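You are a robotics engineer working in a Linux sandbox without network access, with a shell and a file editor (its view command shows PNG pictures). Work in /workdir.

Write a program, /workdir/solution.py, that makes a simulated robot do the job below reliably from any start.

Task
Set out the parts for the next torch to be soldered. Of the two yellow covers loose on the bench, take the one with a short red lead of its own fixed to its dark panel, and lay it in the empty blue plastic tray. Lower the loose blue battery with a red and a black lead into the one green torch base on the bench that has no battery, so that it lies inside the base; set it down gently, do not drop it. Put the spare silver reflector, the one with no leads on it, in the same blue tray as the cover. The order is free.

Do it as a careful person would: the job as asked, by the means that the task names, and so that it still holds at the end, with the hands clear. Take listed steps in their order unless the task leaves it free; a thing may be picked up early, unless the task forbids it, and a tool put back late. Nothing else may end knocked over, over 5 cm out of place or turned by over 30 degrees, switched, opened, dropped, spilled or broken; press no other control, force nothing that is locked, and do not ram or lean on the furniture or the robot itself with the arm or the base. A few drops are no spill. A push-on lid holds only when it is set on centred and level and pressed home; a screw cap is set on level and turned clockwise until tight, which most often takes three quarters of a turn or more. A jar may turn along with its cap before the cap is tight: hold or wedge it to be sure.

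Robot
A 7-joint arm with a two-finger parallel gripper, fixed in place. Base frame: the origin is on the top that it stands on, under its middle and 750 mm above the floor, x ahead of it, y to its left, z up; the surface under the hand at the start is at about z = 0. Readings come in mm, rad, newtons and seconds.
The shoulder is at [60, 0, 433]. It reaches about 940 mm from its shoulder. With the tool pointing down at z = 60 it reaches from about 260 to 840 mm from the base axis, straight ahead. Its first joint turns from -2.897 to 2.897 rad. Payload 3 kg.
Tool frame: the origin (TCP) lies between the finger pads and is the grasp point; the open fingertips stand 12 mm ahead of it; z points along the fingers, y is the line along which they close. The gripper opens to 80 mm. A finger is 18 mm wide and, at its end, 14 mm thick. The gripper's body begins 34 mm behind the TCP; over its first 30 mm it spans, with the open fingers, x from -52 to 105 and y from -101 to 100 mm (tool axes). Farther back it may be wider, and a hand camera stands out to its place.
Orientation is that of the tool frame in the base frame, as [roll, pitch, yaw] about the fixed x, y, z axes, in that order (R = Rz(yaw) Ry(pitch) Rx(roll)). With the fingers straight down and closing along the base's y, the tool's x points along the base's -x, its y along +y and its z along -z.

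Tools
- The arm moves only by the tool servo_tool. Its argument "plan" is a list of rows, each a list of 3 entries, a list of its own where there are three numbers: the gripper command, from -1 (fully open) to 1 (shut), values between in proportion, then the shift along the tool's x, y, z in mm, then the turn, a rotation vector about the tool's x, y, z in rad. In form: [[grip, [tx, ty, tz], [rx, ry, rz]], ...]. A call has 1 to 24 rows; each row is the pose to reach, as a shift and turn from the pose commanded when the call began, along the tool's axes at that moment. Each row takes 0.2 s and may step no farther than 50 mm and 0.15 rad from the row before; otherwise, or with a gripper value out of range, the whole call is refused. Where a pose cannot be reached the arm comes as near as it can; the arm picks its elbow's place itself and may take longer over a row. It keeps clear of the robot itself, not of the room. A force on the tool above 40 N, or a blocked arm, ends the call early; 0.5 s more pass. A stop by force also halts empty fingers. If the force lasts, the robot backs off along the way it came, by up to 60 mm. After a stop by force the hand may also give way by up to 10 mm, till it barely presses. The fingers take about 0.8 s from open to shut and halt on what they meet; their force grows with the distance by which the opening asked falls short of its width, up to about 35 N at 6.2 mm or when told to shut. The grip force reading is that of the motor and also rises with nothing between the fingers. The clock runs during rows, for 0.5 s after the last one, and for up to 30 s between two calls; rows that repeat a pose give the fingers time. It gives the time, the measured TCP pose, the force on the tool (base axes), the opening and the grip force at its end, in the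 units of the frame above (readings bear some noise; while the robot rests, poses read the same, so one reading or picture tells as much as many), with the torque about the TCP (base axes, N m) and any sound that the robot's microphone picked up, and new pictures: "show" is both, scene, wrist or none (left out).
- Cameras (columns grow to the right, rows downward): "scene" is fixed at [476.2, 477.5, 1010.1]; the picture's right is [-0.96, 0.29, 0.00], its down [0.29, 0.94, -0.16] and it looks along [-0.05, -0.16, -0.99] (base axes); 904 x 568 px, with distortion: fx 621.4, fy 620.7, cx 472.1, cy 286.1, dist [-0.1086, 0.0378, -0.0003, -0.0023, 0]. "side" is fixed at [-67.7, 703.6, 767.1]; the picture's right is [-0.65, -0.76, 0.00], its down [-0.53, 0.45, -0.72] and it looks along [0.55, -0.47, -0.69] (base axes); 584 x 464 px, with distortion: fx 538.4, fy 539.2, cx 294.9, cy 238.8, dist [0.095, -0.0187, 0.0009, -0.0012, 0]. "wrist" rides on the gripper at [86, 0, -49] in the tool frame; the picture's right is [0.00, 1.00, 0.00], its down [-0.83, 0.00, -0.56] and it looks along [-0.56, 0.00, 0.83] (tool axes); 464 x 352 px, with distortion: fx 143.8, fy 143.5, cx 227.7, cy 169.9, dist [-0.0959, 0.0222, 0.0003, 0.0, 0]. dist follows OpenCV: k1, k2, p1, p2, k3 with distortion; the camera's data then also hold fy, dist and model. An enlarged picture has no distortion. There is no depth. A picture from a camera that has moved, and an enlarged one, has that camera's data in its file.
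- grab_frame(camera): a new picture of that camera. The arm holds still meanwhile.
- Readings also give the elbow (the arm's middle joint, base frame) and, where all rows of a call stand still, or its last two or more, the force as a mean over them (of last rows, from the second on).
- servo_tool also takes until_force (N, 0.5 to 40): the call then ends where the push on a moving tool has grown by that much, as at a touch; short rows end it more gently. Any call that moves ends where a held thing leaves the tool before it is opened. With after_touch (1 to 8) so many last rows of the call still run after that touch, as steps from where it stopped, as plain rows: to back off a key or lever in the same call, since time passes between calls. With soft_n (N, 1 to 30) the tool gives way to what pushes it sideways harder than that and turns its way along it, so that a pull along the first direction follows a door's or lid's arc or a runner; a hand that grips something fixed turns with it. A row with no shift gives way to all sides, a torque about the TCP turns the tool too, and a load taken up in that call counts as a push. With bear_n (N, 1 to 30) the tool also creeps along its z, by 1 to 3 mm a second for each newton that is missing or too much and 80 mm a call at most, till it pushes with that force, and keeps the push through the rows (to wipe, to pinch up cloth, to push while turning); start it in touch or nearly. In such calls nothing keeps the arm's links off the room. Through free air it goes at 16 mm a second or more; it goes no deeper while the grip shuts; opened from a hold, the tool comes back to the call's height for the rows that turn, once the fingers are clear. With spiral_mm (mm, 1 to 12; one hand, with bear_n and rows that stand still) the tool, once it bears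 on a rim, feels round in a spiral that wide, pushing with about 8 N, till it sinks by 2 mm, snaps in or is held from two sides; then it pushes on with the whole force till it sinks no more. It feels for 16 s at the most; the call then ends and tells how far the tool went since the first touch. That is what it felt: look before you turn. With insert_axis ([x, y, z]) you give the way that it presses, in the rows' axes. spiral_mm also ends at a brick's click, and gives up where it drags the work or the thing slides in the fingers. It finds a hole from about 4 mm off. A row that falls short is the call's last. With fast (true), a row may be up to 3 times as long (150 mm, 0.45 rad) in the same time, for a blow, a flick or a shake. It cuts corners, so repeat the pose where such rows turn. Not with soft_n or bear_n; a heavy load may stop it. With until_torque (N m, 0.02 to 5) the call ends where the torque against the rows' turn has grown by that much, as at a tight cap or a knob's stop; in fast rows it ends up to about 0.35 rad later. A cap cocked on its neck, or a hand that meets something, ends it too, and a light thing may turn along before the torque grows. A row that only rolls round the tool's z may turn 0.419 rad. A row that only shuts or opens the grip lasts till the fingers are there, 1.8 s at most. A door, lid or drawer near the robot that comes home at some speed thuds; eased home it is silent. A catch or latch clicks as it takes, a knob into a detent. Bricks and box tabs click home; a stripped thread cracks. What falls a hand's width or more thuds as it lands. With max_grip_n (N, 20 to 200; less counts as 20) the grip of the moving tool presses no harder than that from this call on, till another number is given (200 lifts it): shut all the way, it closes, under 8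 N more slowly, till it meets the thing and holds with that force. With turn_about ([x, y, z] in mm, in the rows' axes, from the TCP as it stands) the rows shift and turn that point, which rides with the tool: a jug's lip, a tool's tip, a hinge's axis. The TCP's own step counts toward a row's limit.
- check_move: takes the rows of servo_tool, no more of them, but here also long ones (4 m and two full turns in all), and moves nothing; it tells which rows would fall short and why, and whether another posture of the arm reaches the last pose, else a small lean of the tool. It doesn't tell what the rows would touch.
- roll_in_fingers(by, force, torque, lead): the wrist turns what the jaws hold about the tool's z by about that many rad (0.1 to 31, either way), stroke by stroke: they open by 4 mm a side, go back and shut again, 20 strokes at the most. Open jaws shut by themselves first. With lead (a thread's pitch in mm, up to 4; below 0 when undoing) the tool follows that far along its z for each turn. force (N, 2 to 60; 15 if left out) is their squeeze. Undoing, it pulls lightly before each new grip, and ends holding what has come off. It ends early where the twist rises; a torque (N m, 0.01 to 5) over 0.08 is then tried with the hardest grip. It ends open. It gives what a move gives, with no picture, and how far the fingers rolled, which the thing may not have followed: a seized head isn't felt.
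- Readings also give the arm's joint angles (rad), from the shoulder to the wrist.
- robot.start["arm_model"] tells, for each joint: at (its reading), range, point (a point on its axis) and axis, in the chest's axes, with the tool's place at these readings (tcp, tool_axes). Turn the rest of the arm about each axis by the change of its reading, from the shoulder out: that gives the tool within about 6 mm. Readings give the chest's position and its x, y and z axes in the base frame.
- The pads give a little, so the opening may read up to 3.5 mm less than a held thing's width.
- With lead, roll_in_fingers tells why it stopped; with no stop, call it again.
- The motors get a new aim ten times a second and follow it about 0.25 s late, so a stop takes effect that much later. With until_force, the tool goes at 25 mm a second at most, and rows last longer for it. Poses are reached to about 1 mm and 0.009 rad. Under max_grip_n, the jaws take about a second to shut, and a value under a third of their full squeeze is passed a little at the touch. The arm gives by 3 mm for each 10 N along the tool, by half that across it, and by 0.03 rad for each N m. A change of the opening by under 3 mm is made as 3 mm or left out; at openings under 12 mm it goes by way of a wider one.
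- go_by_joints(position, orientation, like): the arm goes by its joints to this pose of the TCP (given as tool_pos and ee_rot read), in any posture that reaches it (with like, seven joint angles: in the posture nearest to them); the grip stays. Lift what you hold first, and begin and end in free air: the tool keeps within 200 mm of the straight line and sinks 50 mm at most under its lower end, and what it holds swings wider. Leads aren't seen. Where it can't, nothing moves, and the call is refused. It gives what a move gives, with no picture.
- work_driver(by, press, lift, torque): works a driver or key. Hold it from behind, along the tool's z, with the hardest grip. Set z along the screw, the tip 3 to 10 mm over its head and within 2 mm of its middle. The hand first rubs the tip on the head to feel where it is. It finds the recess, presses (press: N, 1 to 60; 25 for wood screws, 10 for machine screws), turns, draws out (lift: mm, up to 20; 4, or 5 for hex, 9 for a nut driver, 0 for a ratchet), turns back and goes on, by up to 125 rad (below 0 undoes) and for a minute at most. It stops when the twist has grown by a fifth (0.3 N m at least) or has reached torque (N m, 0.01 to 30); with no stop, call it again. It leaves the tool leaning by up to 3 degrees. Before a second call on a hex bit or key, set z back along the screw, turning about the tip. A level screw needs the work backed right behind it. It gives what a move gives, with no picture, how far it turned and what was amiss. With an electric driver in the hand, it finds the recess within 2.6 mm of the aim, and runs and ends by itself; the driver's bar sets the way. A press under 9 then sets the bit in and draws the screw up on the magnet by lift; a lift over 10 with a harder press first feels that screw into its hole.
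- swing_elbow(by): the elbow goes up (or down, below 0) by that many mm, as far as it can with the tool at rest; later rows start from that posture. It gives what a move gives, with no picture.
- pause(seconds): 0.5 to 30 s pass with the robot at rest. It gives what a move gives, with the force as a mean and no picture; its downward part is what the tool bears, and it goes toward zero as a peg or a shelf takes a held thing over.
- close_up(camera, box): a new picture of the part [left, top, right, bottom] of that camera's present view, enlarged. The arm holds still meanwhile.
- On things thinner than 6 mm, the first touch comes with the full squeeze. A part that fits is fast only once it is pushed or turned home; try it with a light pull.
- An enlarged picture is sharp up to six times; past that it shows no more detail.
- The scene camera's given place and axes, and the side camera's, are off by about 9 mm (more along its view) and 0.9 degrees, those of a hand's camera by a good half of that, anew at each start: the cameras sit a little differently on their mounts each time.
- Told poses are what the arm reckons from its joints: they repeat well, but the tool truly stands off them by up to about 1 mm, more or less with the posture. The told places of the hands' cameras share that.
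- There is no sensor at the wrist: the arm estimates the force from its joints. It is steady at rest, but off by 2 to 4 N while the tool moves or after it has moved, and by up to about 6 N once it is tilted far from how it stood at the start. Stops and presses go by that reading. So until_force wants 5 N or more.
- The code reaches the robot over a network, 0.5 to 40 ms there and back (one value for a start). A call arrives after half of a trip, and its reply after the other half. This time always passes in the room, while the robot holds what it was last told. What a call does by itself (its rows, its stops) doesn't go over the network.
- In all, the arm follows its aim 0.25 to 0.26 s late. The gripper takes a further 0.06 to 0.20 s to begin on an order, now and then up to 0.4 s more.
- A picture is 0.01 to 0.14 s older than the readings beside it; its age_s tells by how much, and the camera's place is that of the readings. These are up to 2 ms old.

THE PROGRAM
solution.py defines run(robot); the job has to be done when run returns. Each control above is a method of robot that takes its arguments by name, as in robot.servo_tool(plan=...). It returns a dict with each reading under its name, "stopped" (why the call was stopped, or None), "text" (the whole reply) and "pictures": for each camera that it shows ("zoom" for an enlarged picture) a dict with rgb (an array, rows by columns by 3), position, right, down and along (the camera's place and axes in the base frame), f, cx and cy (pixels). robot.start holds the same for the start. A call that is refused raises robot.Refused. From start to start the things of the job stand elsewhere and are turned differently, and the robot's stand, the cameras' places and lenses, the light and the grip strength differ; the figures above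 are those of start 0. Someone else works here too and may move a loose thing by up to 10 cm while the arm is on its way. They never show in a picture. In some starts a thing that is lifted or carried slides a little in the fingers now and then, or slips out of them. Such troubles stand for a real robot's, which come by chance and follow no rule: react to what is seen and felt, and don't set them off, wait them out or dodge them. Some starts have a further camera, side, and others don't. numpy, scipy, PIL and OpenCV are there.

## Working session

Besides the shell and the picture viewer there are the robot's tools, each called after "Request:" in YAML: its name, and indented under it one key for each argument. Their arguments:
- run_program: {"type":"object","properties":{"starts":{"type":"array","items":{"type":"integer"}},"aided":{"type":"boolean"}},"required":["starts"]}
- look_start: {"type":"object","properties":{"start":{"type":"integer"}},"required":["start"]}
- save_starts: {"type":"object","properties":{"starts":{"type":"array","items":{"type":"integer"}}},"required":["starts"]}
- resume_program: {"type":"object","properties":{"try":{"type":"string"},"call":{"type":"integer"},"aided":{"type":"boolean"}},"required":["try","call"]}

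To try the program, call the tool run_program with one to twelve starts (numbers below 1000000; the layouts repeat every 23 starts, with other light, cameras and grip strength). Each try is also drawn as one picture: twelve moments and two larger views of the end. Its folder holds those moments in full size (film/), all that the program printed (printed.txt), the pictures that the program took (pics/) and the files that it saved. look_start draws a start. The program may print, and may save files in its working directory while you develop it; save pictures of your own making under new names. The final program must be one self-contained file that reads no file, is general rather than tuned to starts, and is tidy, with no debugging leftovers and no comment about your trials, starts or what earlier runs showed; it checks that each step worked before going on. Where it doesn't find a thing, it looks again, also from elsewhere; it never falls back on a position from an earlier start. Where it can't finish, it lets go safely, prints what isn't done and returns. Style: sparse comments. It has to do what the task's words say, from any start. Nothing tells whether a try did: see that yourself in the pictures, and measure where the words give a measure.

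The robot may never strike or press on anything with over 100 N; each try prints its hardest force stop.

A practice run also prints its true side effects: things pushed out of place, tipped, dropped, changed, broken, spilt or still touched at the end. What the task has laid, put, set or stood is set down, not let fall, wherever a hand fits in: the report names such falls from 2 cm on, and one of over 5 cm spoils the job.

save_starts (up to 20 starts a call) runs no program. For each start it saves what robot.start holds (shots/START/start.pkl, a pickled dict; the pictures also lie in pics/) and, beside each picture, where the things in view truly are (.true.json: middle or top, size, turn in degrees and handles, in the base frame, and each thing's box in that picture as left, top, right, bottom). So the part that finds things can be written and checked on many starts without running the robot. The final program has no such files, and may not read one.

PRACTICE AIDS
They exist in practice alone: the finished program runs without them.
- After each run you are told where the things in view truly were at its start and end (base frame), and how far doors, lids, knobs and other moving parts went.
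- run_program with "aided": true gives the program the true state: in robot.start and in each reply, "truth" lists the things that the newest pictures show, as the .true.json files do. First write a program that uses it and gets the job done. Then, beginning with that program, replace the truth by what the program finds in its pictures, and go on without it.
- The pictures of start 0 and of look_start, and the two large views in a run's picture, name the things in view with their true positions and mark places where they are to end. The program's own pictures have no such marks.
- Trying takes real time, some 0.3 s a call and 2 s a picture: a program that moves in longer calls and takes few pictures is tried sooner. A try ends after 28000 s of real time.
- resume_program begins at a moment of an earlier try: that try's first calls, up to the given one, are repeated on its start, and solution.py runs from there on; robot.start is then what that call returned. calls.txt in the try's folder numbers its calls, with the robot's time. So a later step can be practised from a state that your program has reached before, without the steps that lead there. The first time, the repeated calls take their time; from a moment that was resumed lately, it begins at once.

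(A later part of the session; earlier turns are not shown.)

```bash
cd /workdir; wc -l dev/*.py solution.py; cat dev/mk.sh; cat dev/p1.py
```

```text
    53 dev/cal.py
    73 dev/core0.py
    46 dev/d1.py
    61 dev/dbg.py
    16 dev/exp2.py
    18 dev/exp3.py
    41 dev/exp4.py
    22 dev/exp5.py
    15 dev/mont.py
    28 dev/off.py
   436 dev/p1.py
   264 dev/p2.py
   451 dev/p3.py
    11 dev/summ.py
     9 dev/t1.py
     6 dev/t10.py
    18 dev/t11.py
     6 dev/t12.py
    23 dev/t13.py
    26 dev/t14.py
    35 dev/t15.py
    30 dev/t16.py
    22 dev/t17.py
    21 dev/t2.py
    16 dev/t3.py
    14 dev/t4.py
    23 dev/t5.py
    16 dev/t6.py
    17 dev/t7.py
    16 dev/t8.py
    36 dev/t9.py
    12 dev/u1.py
    11 dev/u2.py
    15 dev/u3.py
     8 dev/u4.py
    17 dev/u5.py
    16 dev/u6.py
  1212 solution.py
  3160 total
cd /workdir/dev
if [ "$1" = final ]; then cat p1.py p2.py p3.py > ../solution.py; else cat p1.py p2.py p3.py dbg.py > ../solution.py; fi
python3 -c "import ast;ast.parse(open('../solution.py').read())"; wc -l ../solution.py
"""Sets out torch parts: cover and reflector into the tray, battery into the empty base.

Lengths are in mm, angles in rad. A part's frame has x towards its head and z up.
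"""
from collections import namedtuple
from copy import copy
from functools import cached_property
from itertools import product

import cv2
import numpy as np
from scipy.linalg import eigh
from scipy.ndimage import distance_transform_edt, maximum_filter
from scipy.optimize import least_squares
from scipy.spatial.transform import Rotation

deg = np.radians
UP = np.array([0., 0., 1.])


# ---------------------------------------------------------------- geometry

def unit(angle):
    return np.array([np.cos(angle), np.sin(angle), 0.])


def wrap(angle):
    return (angle + np.pi) % (2 * np.pi) - np.pi


def ramp(x, lo, hi):
    return np.clip((x - lo) / (hi - lo), 0, 1)


def between(x, lo, hi):
    return (x > lo) & (x < hi)


def circle(radius, n=12):
    return np.array([radius * unit(a) for a in np.linspace(0, 2 * np.pi, n, endpoint=False)])


def block(xs, ys, zs):
    return np.array(list(product(xs, ys, zs)), float)


class Pose:
    def __init__(self, p=(0, 0, 0), R=np.eye(3)):
        self.p, self.R = np.array(p, float), np.array(R, float)

    @staticmethod
    def at(p, yaw=0., pitch=0., roll=0.):
        """A positive pitch raises the x axis."""
        return Pose(p, Rotation.from_euler('ZYX', [yaw, -pitch, roll]).as_matrix())

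    @staticmethod
    def twist(x):
        return Pose(x[:3], Rotation.from_rotvec(x[3:]).as_matrix())

    def __matmul__(self, other):
        return Pose(self(other.p), self.R @ other.R)

    def __call__(self, points):
        return np.asarray(points, float) @ self.R.T + self.p

    def __add__(self, shift):
        return Pose(self.p + shift, self.R)

    @property
    def inv(self):
        return Pose(-self.R.T @ self.p, self.R.T)

    @property
    def yaw(self):
        return np.arctan2(self.R[1, 0], self.R[0, 0])

    @property
    def pitch(self):
        return np.arcsin(np.clip(self.R[2, 0], -1, 1))

    def apart(self, other):
        return np.linalg.norm(self.p - other.p), Rotation.from_matrix(self.R.T @ other.R).magnitude()


def apart_xy(a, b):
    return np.hypot(a[0] - b[0], a[1] - b[1])


# ---------------------------------------------------------------- pictures

class View:
    """A picture, its camera's pose and soft colour classes."""

    def __init__(self, picture, camera=None):
        self.rgb = np.asarray(picture['rgb'])
        self.camera = camera or Pose(picture['position'],
                                     np.array([picture['right'], picture['down'], picture['along']]).T)
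        self.f = np.array([picture['f'], picture.get('fy', picture['f'])])
        self.centre = np.array([picture['cx'], picture['cy']])
        self.dist = np.array(picture.get('dist', np.zeros(5)), float)
        self.size = np.array(self.rgb.shape[1::-1])
        self.screens = []

    def project(self, points):
        q = self.camera.inv(points)
        n = q[..., :2] / np.maximum(q[..., 2:], 1.)
        x, y = n[..., 0], n[..., 1]
        k1, k2, p1, p2, k3 = self.dist
        r = np.minimum(x * x + y * y, 9.)
        gain = 1 + r * (k1 + r * (k2 + r * k3))
        n = np.stack([x * gain + 2 * p1 * x * y + p2 * (r + 2 * x * x),
                      y * gain + 2 * p2 * x * y + p1 * (r + 2 * y * y)], -1)
        return np.clip(self.centre + self.f * n, -2e4, 2e4)

    def scale(self, point):
        return self.f[0] / max(self.camera.inv(point)[2], 20.)

    def hull(self, points):
        return cv2.convexHull(self.project(points).astype(np.float32))

    def behind(self, solids):
        view = copy(self)
        view.screens = self.screens + list(solids)
        view.__dict__.pop('open', None)
        return view

    @cached_property
    def open(self):
        """Where the hand and what it holds do not hide the bench."""
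        mask = np.ones(self.rgb.shape[:2], np.float32)
        for points in self.screens:
            cv2.fillConvexPoly(mask, self.hull(points).round().astype(np.int32), 0.)
        return mask

    @cached_property
    def colours(self):
        rgb = cv2.GaussianBlur(self.rgb.astype(np.float32), (0, 0), .7)
        r, g, b = np.moveaxis(np.log(rgb + 10), -1, 0)
        u, v = r - g, b - g
        grey = ramp(np.abs(u), .36, .22) * ramp(np.abs(v), .3, .18)
        glare = ramp(rgb[..., 0], 170, 225) * ramp(v, -.02, -.14)
        return {
            'yellow': np.maximum(ramp(v, -.35, -.8), glare) * ramp(u, -.4, -.2) * ramp(u, .36, .22),
            'green': ramp(v, -.08, -.36) * ramp(u, -.08, -.25),
            'blue': ramp(v, .12, .28),
            'cell': ramp(v, .08, .22) * ramp(u, -.6, -.4),
            'white': ramp(rgb[..., 0], 90, 170) * grey,
            'silver': ramp(rgb[..., 0], 40, 85) * grey,
            'red': ramp(u, .3, .6) * ramp(v, -.45, -.25),
            'dark': ramp(rgb[..., 1], 110, 70) * grey,
            'mat': ramp(u, -.3, -.45) * ramp(np.abs(v - .04), .22, .14),
        }

    def read(self, image, pixels):
        pixels = pixels.astype(np.float32)
        return cv2.remap(image, pixels[..., 0], pixels[..., 1], cv2.INTER_LINEAR)

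    def sample(self, colour, points):
        """The colour class at a grid of points in space."""
        image, pixels = self.colours[colour] * self.open, self.project(points)
        step = np.linalg.norm(np.diff(pixels, axis=1)[len(pixels) // 2, pixels.shape[1] // 2 - 1])
        if 1.5 < step < 40:
            image = cv2.GaussianBlur(image, (0, 0), .4 * step)
        return self.read(image, pixels)


def sheet(pose, half_x, half_y, step):
    """A grid of points on the pose's xy plane, with their x and y."""
    nx, ny = int(half_x / step), int(half_y / step)
    x, y = np.meshgrid(np.arange(-nx, nx + 1) * step, np.arange(-ny, ny + 1) * step)
    return pose(np.dstack([x, y, 0 * x])), x, y


# ---------------------------------------------------------------- shapes

# solids: convex point sets; edges: which outline points can be trusted.
Shape = namedtuple('Shape', 'solids colour radius edges', defaults=[lambda points: True])
# A way of lying: the frame's height and pitch, and the colours seen from above at a height.
Lie = namedtuple('Lie', 'z pitch seen_at yaws pattern')

SHELL_SLOPE = deg(4)
SHELL_X, SHELL_Y = [-83.2, 36, 40, 46, 56, 70, 82], [20.3, 20.9, 24.1, 26.3, 27.4, 27.5, 26.5]
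LEAD_PAD = np.array([27., -8., 13.])
BAY = np.array([-34.3, -4., 14.])
TRAY_HALF, TRAY_FLOOR = np.array([100., 70.]), 3.
CELL_HALF, CELL_R = 32.5, 9.
RIM_R, RIM_Z = 23., 28.


def rim_height(x):
    return 21.2 + np.tan(SHELL_SLOPE) * x


def shell_solids():
    body = [[x, s * (y - inset), rim_height(x) - depth] for x, y in zip(SHELL_X[:2], SHELL_Y)
            for s in (-1, 1) for inset, depth in ((0, 0), (2.3, 14))]
    head = [[x, y * np.cos(a), rim_height(x) - y * np.sin(a)] for x, y in zip(SHELL_X[1:], SHELL_Y[1:])
            for a in np.linspace(0, np.pi, 13)]
    return [np.array(body), np.array(head)]


def drum(half, radius):
    return np.array([[x, y, z] for x in (-half, half) for y, z, _ in circle(radius, 40)])


def box_gap(x, y, half_x, half_y):
    return np.maximum(np.abs(x) - half_x, np.abs(y) - half_y)


def shell_gap(x, y):
    return box_gap(x, y, 83, np.interp(x, SHELL_X, SHELL_Y))


def cover_pattern(x, y):
    gap, panel = shell_gap(x, y), box_gap(x + 10, y, 44, 14)
    return [('yellow', .8, (gap < 0) & (panel > 2)), ('dark', .2, panel < -4),
            ('yellow', -.3, panel < -4), ('yellow', -.8, between(gap, 4, 12))]


def base_pattern(x, y):
    gap = shell_gap(x, y)
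    return [('green', .9, gap < -1), ('white', .1, box_gap(x + 74, y, 4, 13) < 0),
            ('green', -.9, between(gap, 4, 13))]


def tray_pattern(x, y):
    gap = box_gap(x, y, *TRAY_HALF)
    return [('blue', .7, between(gap, -14, -1)), ('blue', .3, gap < -14), ('blue', -1, between(gap, 4, 16))]


def cell_pattern(x, y):
    gap = box_gap(x, y, CELL_HALF, CELL_R)
    return [('cell', 1, gap < -1), ('cell', -1, between(gap, 2, 9))]


def ring_pattern(squash):
    def pattern(x, y):
        r = np.hypot(x / squash, y)
        return [('white', 1, between(r, RIM_R - 4, RIM_R)), ('white', -1.2, between(r, RIM_R + 3, RIM_R + 9))]
    return pattern


SHAPES = {
    'cover': Shape(shell_solids(), 'yellow', 88, lambda points: points[:, 0] < 76),
    'base': Shape(shell_solids(), 'green', 88, lambda points: points[:, 0] < 76),
    'tray': Shape([block([-100, 100], [-70, 70], [0, 30])], 'blue', 124),
    'battery': Shape([drum(CELL_HALF, CELL_R)], 'cell', 35),
    'reflector': Shape([drum(1.4, RIM_R)], 'silver', 24),
}
# The reflector's frame lies in its rim, with x out of its mouth.
LIES = {
    'cover': [Lie(0, 0, 16, range(0, 360, 10), cover_pattern)],
    'base': [Lie(0, 0, 17, range(0, 360, 10), base_pattern)],
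    'tray': [Lie(0, 0, 22, range(0, 180, 5), tray_pattern)],
    'battery': [Lie(CELL_R, 0, CELL_R, range(0, 180, 10), cell_pattern)],
    'reflector': [Lie(RIM_Z - 1.4, deg(90), RIM_Z, [0], ring_pattern(1.)),
                  Lie(20.5, deg(27), 21, range(0, 360, 15), ring_pattern(.45)),
                  Lie(1.4, deg(-90), 3, [0], ring_pattern(1.))],
}


def spot(view, name, centre, reach, step, lies, least=.3, most=10):
    """Likely poses of a part within reach of centre, best first, as (score, pose)."""
    rim = SHAPES[name].radius + 16
    _, kx, ky = sheet(Pose(), rim, rim, step)
    found = []
    for lie in lies:
        points = sheet(Pose([centre[0], centre[1], lie.seen_at]), reach + rim, reach + rim, step)[0]
        colours = sorted({term[0] for term in lie.pattern(kx, ky)})
        image = np.dstack([view.sample(c, points) for c in colours])
        scores = []
        for yaw in deg(list(lie.yaws)):
            kernel = np.zeros(kx.shape + (len(colours),), np.float32)
            c, s = np.cos(yaw), np.sin(yaw)
            for colour, weight, area in lie.pattern(c * kx + s * ky, c * ky - s * kx):
                kernel[..., colours.index(colour)] += weight * area / max(area.sum(), 1)
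            scores.append(cv2.matchTemplate(image, kernel, cv2.TM_CCORR))
        best, turn = np.max(scores, 0), np.argmax(scores, 0)
        pad = len(kx) // 2
        for i, j in np.argwhere((best > least) & (best == maximum_filter(best, int(36 / step)))):
            p = np.r_[points[i + pad, j + pad, :2], lie.z]
            if apart_xy(p, centre) <= reach:
                found.append((float(best[i, j]), Pose.at(p, deg(lie.yaws[turn[i, j]]), lie.pitch)))
    kept = []
    for score, pose in sorted(found, key=lambda f: -f[0]):
        if all(apart_xy(pose.p, other.p) > max(.6 * SHAPES[name].radius, 22) for _, other in kept):
            kept.append((score, pose))
    return kept[:most]


def outline(view, shape, pose, spacing):
    """Points on a shape's silhouette, in its own frame, and their outward normals in the picture."""
    hulls = [view.hull(pose(solid)) for solid in shape.solids]
    points, normals = [], []
    for k, solid in enumerate(shape.solids):
        pixels = view.project(pose(solid))
        order = cv2.convexHull(pixels.astype(np.float32), returnPoints=False)[:, 0]
        corners = solid[order]
        lengths = np.linalg.norm(np.roll(corners, -1, 0) - corners, axis=1)
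        ends = np.cumsum(lengths)
        s = np.arange(spacing / 2, ends[-1], spacing)
        i = np.searchsorted(ends, s)
        along = corners[(i + 1) % len(order)] - corners[i]
        p = corners[i] + along * (1 - (ends[i] - s) / lengths[i])[:, None]
        q = view.project(pose(p))
        t = view.project(pose(p + along * .01)) - q
        n = t[:, ::-1] * [1, -1] / np.maximum(np.linalg.norm(t, axis=1, keepdims=True), 1e-9)
        n *= np.sign(((q - pixels.mean(0)) * n).sum(1))[:, None]
        free = [all(cv2.pointPolygonTest(h, (float(x), float(y)), False) < 0
                    for m, h in enumerate(hulls) if m != k) for x, y in q + 2 * n]
        keep = np.array(free) & shape.edges(p)
        points.append(p[keep])
        normals.append(n[keep])
    return np.vstack(points), np.vstack(normals)


def find_edges(view, shape, pose, reach, spacing):
    """For each visible outline point, the nearest place where the shape's colour ends."""
    points, normals = outline(view, shape, pose, spacing)
    pixels = view.project(pose(points))
    scale = view.scale(pose(points.mean(0)))
    margin = np.array([-1, 0, 1]) * max(1.2 * scale, 2)
    seen = view.read(view.open, pixels[:, None] + normals[:, None] * margin[:, None]).min(1) > .99
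    if seen.sum() < 6:
        return None
    points, normals, pixels = points[seen], normals[seen], pixels[seen]
    window, span = max(int(round(2.2 * scale)), 3), int(2 * reach * scale) + 3
    offsets = np.arange(-span - window, span + window + 1) / 2
    lines = pixels[:, None] + normals[:, None] * offsets[:, None]
    profile = view.read(view.colours[shape.colour], lines)
    kernel = np.r_[np.arange(1, window + 1), 0, -np.arange(window, 0, -1)] / (window * (window + 1) / 2)
    step = cv2.filter2D(profile * 1., -1, kernel[None]) * (view.read(view.open, lines) > .99)
    step, offsets = step[:, window:-window], offsets[window:-window]
    best = np.argmax(step * np.exp(-.6 * (offsets / offsets[-1]) ** 2), 1)
    near = np.abs(np.arange(len(offsets)) - best[:, None]) <= window // 2 + 1
    peak = (step * near).max(1)
    weight = np.maximum(step - .7 * peak[:, None], 0) * near + 1e-9 * near
    shift = (weight * offsets).sum(1) / weight.sum(1)
    return points, normals, pixels + normals * shift[:, None], ramp(peak, .12, .45), scale


def fit(sights, start, sigma, reaches=(9, 5, 2.5, 1.5), spacing=2.5):
    """Moves a shape from start until its outline lies on the edges in (view, shape) pairs.

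    sigma is the expected error of start in its own frame. Returns the pose and the share
    of the visible outline that lies on an edge, in the direction where that is least.
    """
    sigma = np.array(sigma, float)
    free = sigma > 0

    def placed(x):
        full = np.zeros(6)
        full[free] = x * sigma[free]
        return start @ Pose.twist(full)

    def misses(pose):
        return np.concatenate([((view.project(pose(p)) - target) * n).sum(1) / scale
                               for view, (p, n, target, _, scale) in edges])

    x = np.zeros(free.sum())
    for reach in reaches:
        edges = [(view, find_edges(view, shape, placed(x), reach, spacing)) for view, shape in sights]
        edges = [(view, e) for view, e in edges if e is not None]
        if not edges:
            return start, 0.
        trust = np.concatenate([e[3] for _, e in edges])
        for _ in range(3):
            weight = np.sqrt(trust / (1 + (misses(placed(x)) / (.3 * reach)) ** 2)) / .6
            x = least_squares(lambda y: np.r_[weight * misses(placed(y)), y], x, max_nfev=6).x
    pose = placed(x)
    miss = misses(pose)
    slopes = np.array([misses(pose + shift) - miss for shift in np.eye(3)[:2]])
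    on_edge = (np.abs(miss) < 1.2) & (trust > .4)
    share = eigh(slopes * on_edge @ slopes.T + np.eye(2), slopes @ slopes.T + np.eye(2), eigvals_only=True)[0]
    return pose, float(min(share, on_edge.mean()))


# ---------------------------------------------------------------- telling look-alikes apart

def level(pose, z):
    return Pose.at([pose.p[0], pose.p[1], z], pose.yaw)


def coverage(view, colour, pose, area, half=110):
    """The share of an area on the pose's plane that has the colour."""
    points, x, y = sheet(pose, half, half, 2.)
    inside = area(x, y)
    return float(view.sample(colour, points)[inside].mean())


def lead_run(view, pose, radii, area=lambda x, y: True):
    """The share of circles round the pose that a red lead crosses."""
    points, x, y = sheet(pose, max(radii) + 1, max(radii) + 1, .5)
    red, r = view.sample('red', points) * area(x, y), np.hypot(x, y)
    return float(np.mean([red[np.abs(r - radius) < 1].max() for radius in radii]))


def on_bench(view, name, pose):
    """How far the part is ringed by the bench's mat or the tray's floor."""
    gap = {'tray': lambda x, y: box_gap(x, y, *TRAY_HALF),
           'battery': lambda x, y: box_gap(x, y, CELL_HALF, CELL_R),
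           'reflector': lambda x, y: np.hypot(x, y) - RIM_R}.get(name, shell_gap)
    grounds = ['mat'] if name == 'tray' else ['mat', 'blue']
    return sum(coverage(view, ground, level(pose, 8), lambda x, y: between(gap(x, y), 8, 26), 130)
               for ground in grounds)


def has_own_lead(view, cover):
    inside = lambda x, y: np.abs(y + LEAD_PAD[1]) < 15
    return ramp(lead_run(view, cover @ Pose(LEAD_PAD), range(4, 30, 2), inside), .45, .8)


def is_empty(view, base):
    return ramp(coverage(view, 'cell', base @ Pose(BAY), lambda x, y: box_gap(x, y, 30, 12) < 0, 32), .3, .1)


def is_loose(view, battery):
    sides = [coverage(view, 'green', level(battery, 16),
                      lambda x, y: (np.abs(x) < 30) & between(side * y, 10, 18), 32) for side in (-1, 1)]
    return ramp(min(sides) + .3 * max(sides), .6, .3)


def has_no_leads(view, reflector):
    return ramp(lead_run(view, level(reflector, 22), range(25, 37, 2)), .8, .4)


def leads_first(view, battery):
    """The battery's pose with x towards its leads, as far as they show."""
    flipped = battery @ Pose.at([0, 0, 0], np.pi)
    red = [lead_run(view, level(pose @ Pose([CELL_HALF, 0, 0]), pose.p[2]), range(4, 22, 2), lambda x, y: x > -6)
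           for pose in (battery, flipped)]
    return flipped if red[1] > red[0] + .1 else battery


IS_RIGHT = {'cover': has_own_lead, 'base': is_empty, 'battery': is_loose, 'reflector': has_no_leads,
            'tray': lambda view, tray: 1.}
```

```bash
cd /workdir; cat dev/p2.py; cat dev/dbg.py; cat dev/lg.sh
```

```text
# ---------------------------------------------------------------- arm

class Setback(Exception):
    """A step did not go as planned."""


SHOULDER = np.array([60., 0., 433.])
WRIST_NEAR, WRIST_FAR = 285., 718.


def tool_pose(p, heading, tilt=0., lean=0.):
    """Fingers down; tilt swings them towards the heading, which is the camera's side."""
    return Pose.at(p, heading, tilt, np.pi + lean)


def bearing(p):
    return np.arctan2(p[1], p[0] - SHOULDER[0])


def polar(pose):
    """Bearing, radius, height, heading against the bearing, tilt and lean."""
    heading = (pose.yaw - bearing(pose.p) - deg(45)) % (2 * np.pi) + deg(45)
    lean = np.arctan2(-pose.R[2, 1], -pose.R[2, 2])
    return np.array([bearing(pose.p), apart_xy(pose.p, SHOULDER), pose.p[2], heading, pose.pitch, lean])


def from_polar(c):
    return tool_pose([SHOULDER[0], 0, c[2]] + c[1] * unit(c[0]), c[0] + c[3], c[4], c[5])


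def route(start, goal, step=40., turn=.13):
    """Poses on a way round the arm's first axis, so that the wrist never winds past its stops."""
    a, b = polar(start), polar(goal)
    d = b - a
    length = np.linalg.norm(d[:3] * [max(a[1], b[1]), 1, 1])
    n = int(max(length / step, np.hypot(abs(d[0] + d[3]) + abs(d[5]), d[4]) / turn)) + 1
    return [from_polar(a + d * k / n) for k in range(1, n + 1)]


def stretch(pose):
    """The distance from the shoulder to the wrist."""
    z = pose.R[:, 2]
    back = pose.p - 207 * z - SHOULDER
    return np.hypot(np.linalg.norm(np.cross(back, z)) - 88, back @ z)


def strain(pose):
    """How awkward a tool pose is for the arm; infinite if it is out of reach."""
    (angle, radius, _, heading), length = polar(pose)[:4], stretch(pose)
    if not (WRIST_NEAR - 50 < length < WRIST_FAR and radius > 215 and deg(66) < heading < deg(384)):
        return np.inf
    outward = pose.R[:, 2] @ unit(angle) - .08 - .55 * ramp(radius, 520, 760)
    return (2 * ramp(length, WRIST_FAR - 16, WRIST_FAR) + 4 * ramp(length, WRIST_NEAR + 15, WRIST_NEAR - 50)
            + 40 * max(outward, 0) + 2 * ramp(abs(heading - deg(225)), deg(120), deg(160)))


def lifted(pose, height):
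    """Raised to the height, and moved outwards where the arm would fold too far."""
    if pose.p[2] < height:
        pose = pose + (height - pose.p[2]) * UP
        while stretch(pose) < WRIST_NEAR:
            pose = pose + 10 * unit(bearing(pose.p))
    return pose


def finger_solids(opening):
    solids = []
    for side in (-1, 1):
        y = lambda *widths: side * (opening / 2 + np.array(widths))
        solids.append(block([-9.5, 9.5], y(-.5, 15), [-6, 12]))
        solids.append(np.vstack([block([-11, 11], y(6, 17), [-5]), block([-12, 12], y(8, 38), [-34])]))
    return solids


def pad_solids(opening):
    """What the hand's camera sees of the dark finger pads."""
    solids = []
    for side in (-1, 1):
        y = lambda *widths: side * (opening / 2 + np.array(widths))
        solids.append(block([8.75], y(0, 8.6), [-5.6, 10]))
        solids.append(np.vstack([block([-7.3, 8.75], y(0, 7.1), [-5.6]), block([-7.3, 8.75], y(0), [10])]))
    return solids


def fingertips(opening):
    return block([-7, 7], np.outer([-1, 1], opening / 2 + np.array([1, 7, 14])).ravel(), [12])


PALM = block([-20, 21], np.linspace(-101, 101, 11), [-33])
HAND = np.vstack([PALM, block([-52, -36, 80, 108], [-15, 15], [-44])])


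class Arm:
    def __init__(self, robot):
        self.robot, self.state = robot, robot.start
        self.grip = max(1 - self.width / 40, -1.)
        self.posture = list(robot.start['joint angles'])
        self.stuck = False

    @property
    def pose(self):
        return Pose(self.state['tool_pos'], Rotation.from_euler('xyz', self.state['ee_rot']).as_matrix())

    @property
    def width(self):
        return float(self.state['width'])

    def rows(self, poses):
        here = self.pose.inv
        return [[self.grip, step.p.tolist(), Rotation.from_matrix(step.R).as_rotvec().tolist()]
                for step in (here @ pose for pose in poses)]

    def can_reach(self, goal):
        poses = route(self.pose, goal + 40 * UP, 90, .4) + [goal]
        return 'would fall short' not in self.robot.check_move(plan=self.rows(poses[-24:]))['text']

    def follow(self, poses, **options):
        """True if all poses were passed without a stop."""
        for k in range(0, len(poses), 24):
            rows = poses[k:k + 24]
            self.state = self.robot.servo_tool(plan=self.rows(rows), **options)
            if self.state['stopped']:
                return False
            distance, turn = self.pose.apart(rows[-1])
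            if distance > 25 or turn > .08:
                self.stuck = True
                raise Setback('a move fell short')
        return True

    def go(self, *goals):
        poses = [self.pose]
        for goal in goals:
            poses += route(poses[-1], goal)
        if not self.follow(poses[1:] + poses[-1:]):
            raise Setback('a move was stopped: ' + self.state['stopped'])
        if self.pose.apart(goals[-1])[0] > 8:
            raise Setback('a move ended off its goal')

    def travel(self, goal, height):
        """Up to at least this height, across, and down to the goal."""
        self.go(lifted(self.pose, height), lifted(goal, height), goal)

    def rise(self, by):
        self.follow(route(self.pose, self.pose + by * UP, 12))

    def lower(self, goal, step, force):
        """Goes down till the goal or a lasting touch; returns the height still to go."""
        for _ in range(4):
            before = self.pose.p[2]
            if self.follow(route(self.pose, goal, step) + [goal], until_force=force):
                break
            if before - self.pose.p[2] < 1.5 or self.pose.p[2] - goal.p[2] < 2:
                break
        return self.pose.p[2] - goal.p[2]

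    def set_opening(self, opening):
        self.grip = float(np.clip(1 - opening / 40, -1, 1))
        self.follow([self.pose] * 2)

    def raise_elbow(self):
        if abs(self.state['joint angles'][2]) > .55:
            self.state = self.robot.swing_elbow(by=250)

    def stand_by(self, turn, radius=480):
        """Goes to a high pose at this bearing, in the posture of the start."""
        if not self.stuck and self.pose.p[2] < 200:
            self.go(lifted(self.pose, 200))
        goal = from_polar([turn, radius, 320, np.pi, 0, 0])
        try:
            self.state = self.robot.go_by_joints(position=goal.p.tolist(), like=[turn, *self.posture[1:6], 0.],
                                                 orientation=Rotation.from_matrix(goal.R).as_euler('xyz').tolist())
        except self.robot.Refused:
            self.go(goal)
        self.stuck = False


class Cameras:
    def __init__(self, robot, arm):
        self.robot, self.arm, self.first = robot, arm, robot.start['pictures']
        self.mount = arm.pose.inv @ View(self.first['wrist']).camera
        self.correction, self.confidence = Pose(), 0.

    def fixed(self, camera):
        return View(self.robot.grab_frame(camera=camera)['pictures'][camera])

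    def picture(self, points):
        if points is None:
            return self.robot.grab_frame(camera='wrist')['pictures']['wrist']
        view = View(self.first['wrist'], self.arm.pose @ self.mount @ self.correction)
        pixels = np.clip(view.project(points), 0, view.size)
        half = view.size / 2 * max((np.ptp(pixels, axis=0) / view.size).max(), 1 / 6)
        middle = np.clip((pixels.min(0) + pixels.max(0)) / 2, half, view.size - half)
        box = np.r_[middle - half, middle + half].round().astype(int).tolist()
        return self.robot.close_up(camera='wrist', box=box)['pictures']['zoom']

    def wrist(self, points=None):
        """The hand camera's view, enlarged round the points if there are any."""
        view, tool = View(self.picture(points)), self.arm.pose
        view.camera = view.camera @ self.correction
        view.screens = [tool(solid) for solid in finger_solids(self.arm.width) + [np.vstack([PALM, PALM - 25 * UP])]]
        return view

    def calibrate(self):
        """Finds how the hand's camera really sits, from where it sees the finger pads."""
        opening = self.arm.width
        view = View(self.picture(self.arm.pose(block([-12, 12], [-opening / 2 - 18, opening / 2 + 18], [-12, 18]))), Pose())
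        pads = Shape([self.mount.inv(solid) for solid in pad_solids(opening)], 'dark', 0,
                     lambda points: np.abs(self.mount(points)[:, 1]) > opening / 2 + 2.5)
        pose, share = fit([(view, pads)], Pose(), [5, 5, 5, .005, .005, .005], (14, 9, 5, 2.5, 1.5), 1.)
        if share > self.confidence:
            self.correction, self.confidence = pose.inv, share


class Bench:
    """Rough heights of what stands about, judged from colours and sizes."""
    STEP, HALF = 4., 1100.
    FLAT, PART, FIXTURE, MACHINE = 3., 36., 58., 105.
    SPREAD = np.vstack([np.zeros((1, 3)), circle(4, 6), circle(9, 8)])[:, None, :2]

    def __init__(self):
        self.points = sheet(Pose(6 * UP), self.HALF, self.HALF, self.STEP)[0]
        self.heights = np.full(self.points.shape[:2], self.FIXTURE)

    def wider(self, mask, width):
        disc = cv2.getStructuringElement(cv2.MORPH_ELLIPSE, (int(width / self.STEP) | 1,) * 2)
        return cv2.morphologyEx(mask.astype(np.uint8), cv2.MORPH_OPEN, disc) > 0

    def note(self, view, reach, tray=None):
        pixels = view.project(self.points)
        seen = view.read(view.open, pixels) > .99
        seen &= np.linalg.norm(self.points[..., :2] - view.camera.p[:2], axis=2) < reach
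        shows = {name: seen & (view.read(view.colours[name], pixels) > .5)
                 for name in ('mat', 'yellow', 'green', 'blue', 'dark')}
        taken = seen & ~shows['mat']
        foreign = taken & ~(shows['yellow'] | shows['green'] | shows['blue'])
        heights = np.select([self.wider(shows['dark'], 44), self.wider(foreign, 44), self.wider(taken, 12), taken],
                            [self.MACHINE, self.FIXTURE, self.PART, self.FLAT], 0.)
        if tray is not None:
            x, y, _ = np.moveaxis(tray.inv(self.points), -1, 0)
            heights[shows['blue'] & (box_gap(x, y, *TRAY_HALF) < -4)] = 0.
        self.heights[seen] = heights[seen]

    def clear(self, view, solids):
        """Takes a thing off the map, with the ground that it hides in this view."""
        hidden = view.read(view.open - view.behind(solids).open, view.project(self.points)) > .01
        self.heights[cv2.dilate(hidden.astype(np.uint8), np.ones((3, 3))) > 0] = 0.

    def cells(self, xy):
        index = np.clip((xy + self.HALF) / self.STEP + .5, 0, len(self.heights) - 1).astype(int)
        return index[..., 1], index[..., 0]

    def room(self):
        """For each cell, the distance to the nearest thing."""
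        return distance_transform_edt(self.heights < self.PART) * self.STEP

    def excess(self, points):
        """How far things may stand above each point, for several small shifts of the points."""
        return self.heights[self.cells(points[:, :2] + self.SPREAD)] - points[:, 2]

    def crowding(self, points):
        risk = ramp(self.excess(points), -2, 8)
        return 3 * risk.max(1).mean() + 3 * risk.mean()


# ---- dev logging
import builtins, pickle, time, traceback
_NM={'cover':'cover with a red lead','base':'empty torch base','tray':'finished goods tray','battery':'wired battery','reflector':'spare reflector'}
_S=dict(n=0,t=0,T={},depth=0)
def log(*a): open('log.txt','a').write('%3d %5.1f %s'%(_S['n'],_S['t'],' '*_S['depth'])+' '.join(map(_f,a))+'\n')
def _f(a):
    if isinstance(a,Pose): return '<%.1f %.1f %.1f y%.1f p%.1f r%.1f>'%(*a.p,np.degrees(a.yaw),np.degrees(a.pitch),np.degrees(np.arctan2(a.R[2,1],a.R[2,2])))
    if isinstance(a,(float,np.floating)): return '%.2f'%a
    if isinstance(a,np.ndarray): return str(np.round(a,1).tolist()) if a.size<8 else '[..]'
    if isinstance(a,(list,tuple)): return '('+' '.join(map(_f,a[:5]))+')' if len(a)<9 else '(%d)'%len(a)
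    if a is None or isinstance(a,(str,int,bool,np.bool_)): return str(a)
    return '.'
def print(*a): log('!!',*map(str,a)); builtins.print('[%d]'%_S['n'],*[str(x)[:110] for x in a])
class _Robot:
    def __init__(s,r): s.r=r; s.start=r.start; s.Refused=r.Refused
    def __getattr__(s,k):
        def call(**kw):
            out=getattr(s.r,k)(**kw); _S['n']+=1; _S['t']=out.get('t',_S['t'])
            for t in out.get('truth',[]):
                if 'yaw' in t: _S['T'][t['name']]=t
            if k=='check_move':
                if 'fall short' in out['text']: log('check',out['text'][:300].replace('\n',' '))
            elif out.get('stopped'): log('stop',out['stopped'][:90],np.array(out['tool_pos']),np.array(out['ft_force']),out['width'])
            if k=='servo_tool':
                for l in out['text'].split('\n'):
                    if any(w in l for w in('sound','heard','short','thud','click')): log('TEXT',l[:200])
            return out
        return call
def _trace(cls,name,after=None):
    fn=getattr(cls,name)
    def w(self,*a,**k):
        _S['depth']+=1
        try: r=fn(self,*a,**k)
        finally: _S['depth']-=1
        log(name,*a,'->',r,*(after(self,*a) if after else ())); return r
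    setattr(cls,name,w)
def _truth(j,name,*a):
    t=_S['T'].get(_NM[name]); return ('|',j.where.get(name))+(('true',np.array(t['centre']),t['yaw'],t['tilt']) if t else ())
def _hold(j):
    d=j.grasp.tool@j.held; return ('slide',j.grasp.tool.inv.R@d.p,np.degrees(j.grasp.tool.inv.R@Rotation.from_matrix(d.R).as_rotvec()),'w',j.arm.width,'z',j.arm.pose.p[2])
for _n in('examine','confirm'): _trace(Job,_n,_truth)
_trace(Job,'check_hold',_hold)
for _n in('choose','set_down','press_home','into_tray','into_base'): _trace(Job,_n)
_trace(Job,'look_over',lambda j,p:(np.array(j.arm.state['joint angles']),))
_trace(Arm,'lower',lambda a,*k:(np.array(a.state['ft_force']),a.width,np.array(a.state['joint angles'])))
_trace(Cameras,'calibrate',lambda c:(c.correction.p,c.confidence))
_fit=fit
def fit(sights,start,*a,**k):
    r=_fit(sights,start,*a,**k); log('  fit',sights[0][1].colour,len(sights),r[1],'moved',start.apart(r[0])[0]); return r
_choose=Job.choose
def _ch(self,options):
    o=sorted(options,key=lambda o:o[0]); log('  options',[(c,np.degrees(polar(t))[3:],polar(t)[1]) for c,t,_ in o[:2]]); 
    cv2.imwrite('map%03d.png'%_S['n'],np.clip(self.bench.heights[::-1]**.5*24,0,255).astype(np.uint8))
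    return _choose(self,options)
Job.choose=_ch
_run=run
def run(robot):
    try: _run(_Robot(robot))
    except Exception: log(traceback.format_exc()); builtins.print(traceback.format_exc()[-500:])
grep -v -E '  fit|choose|calibrate' /workdir/runs/$1/log.txt | sed -E 's/the force on the tool changed by as much as was asked; the commanded po?s?//; s/ p0.0 r0.0//g' | cut -c1-${2:-170}
```

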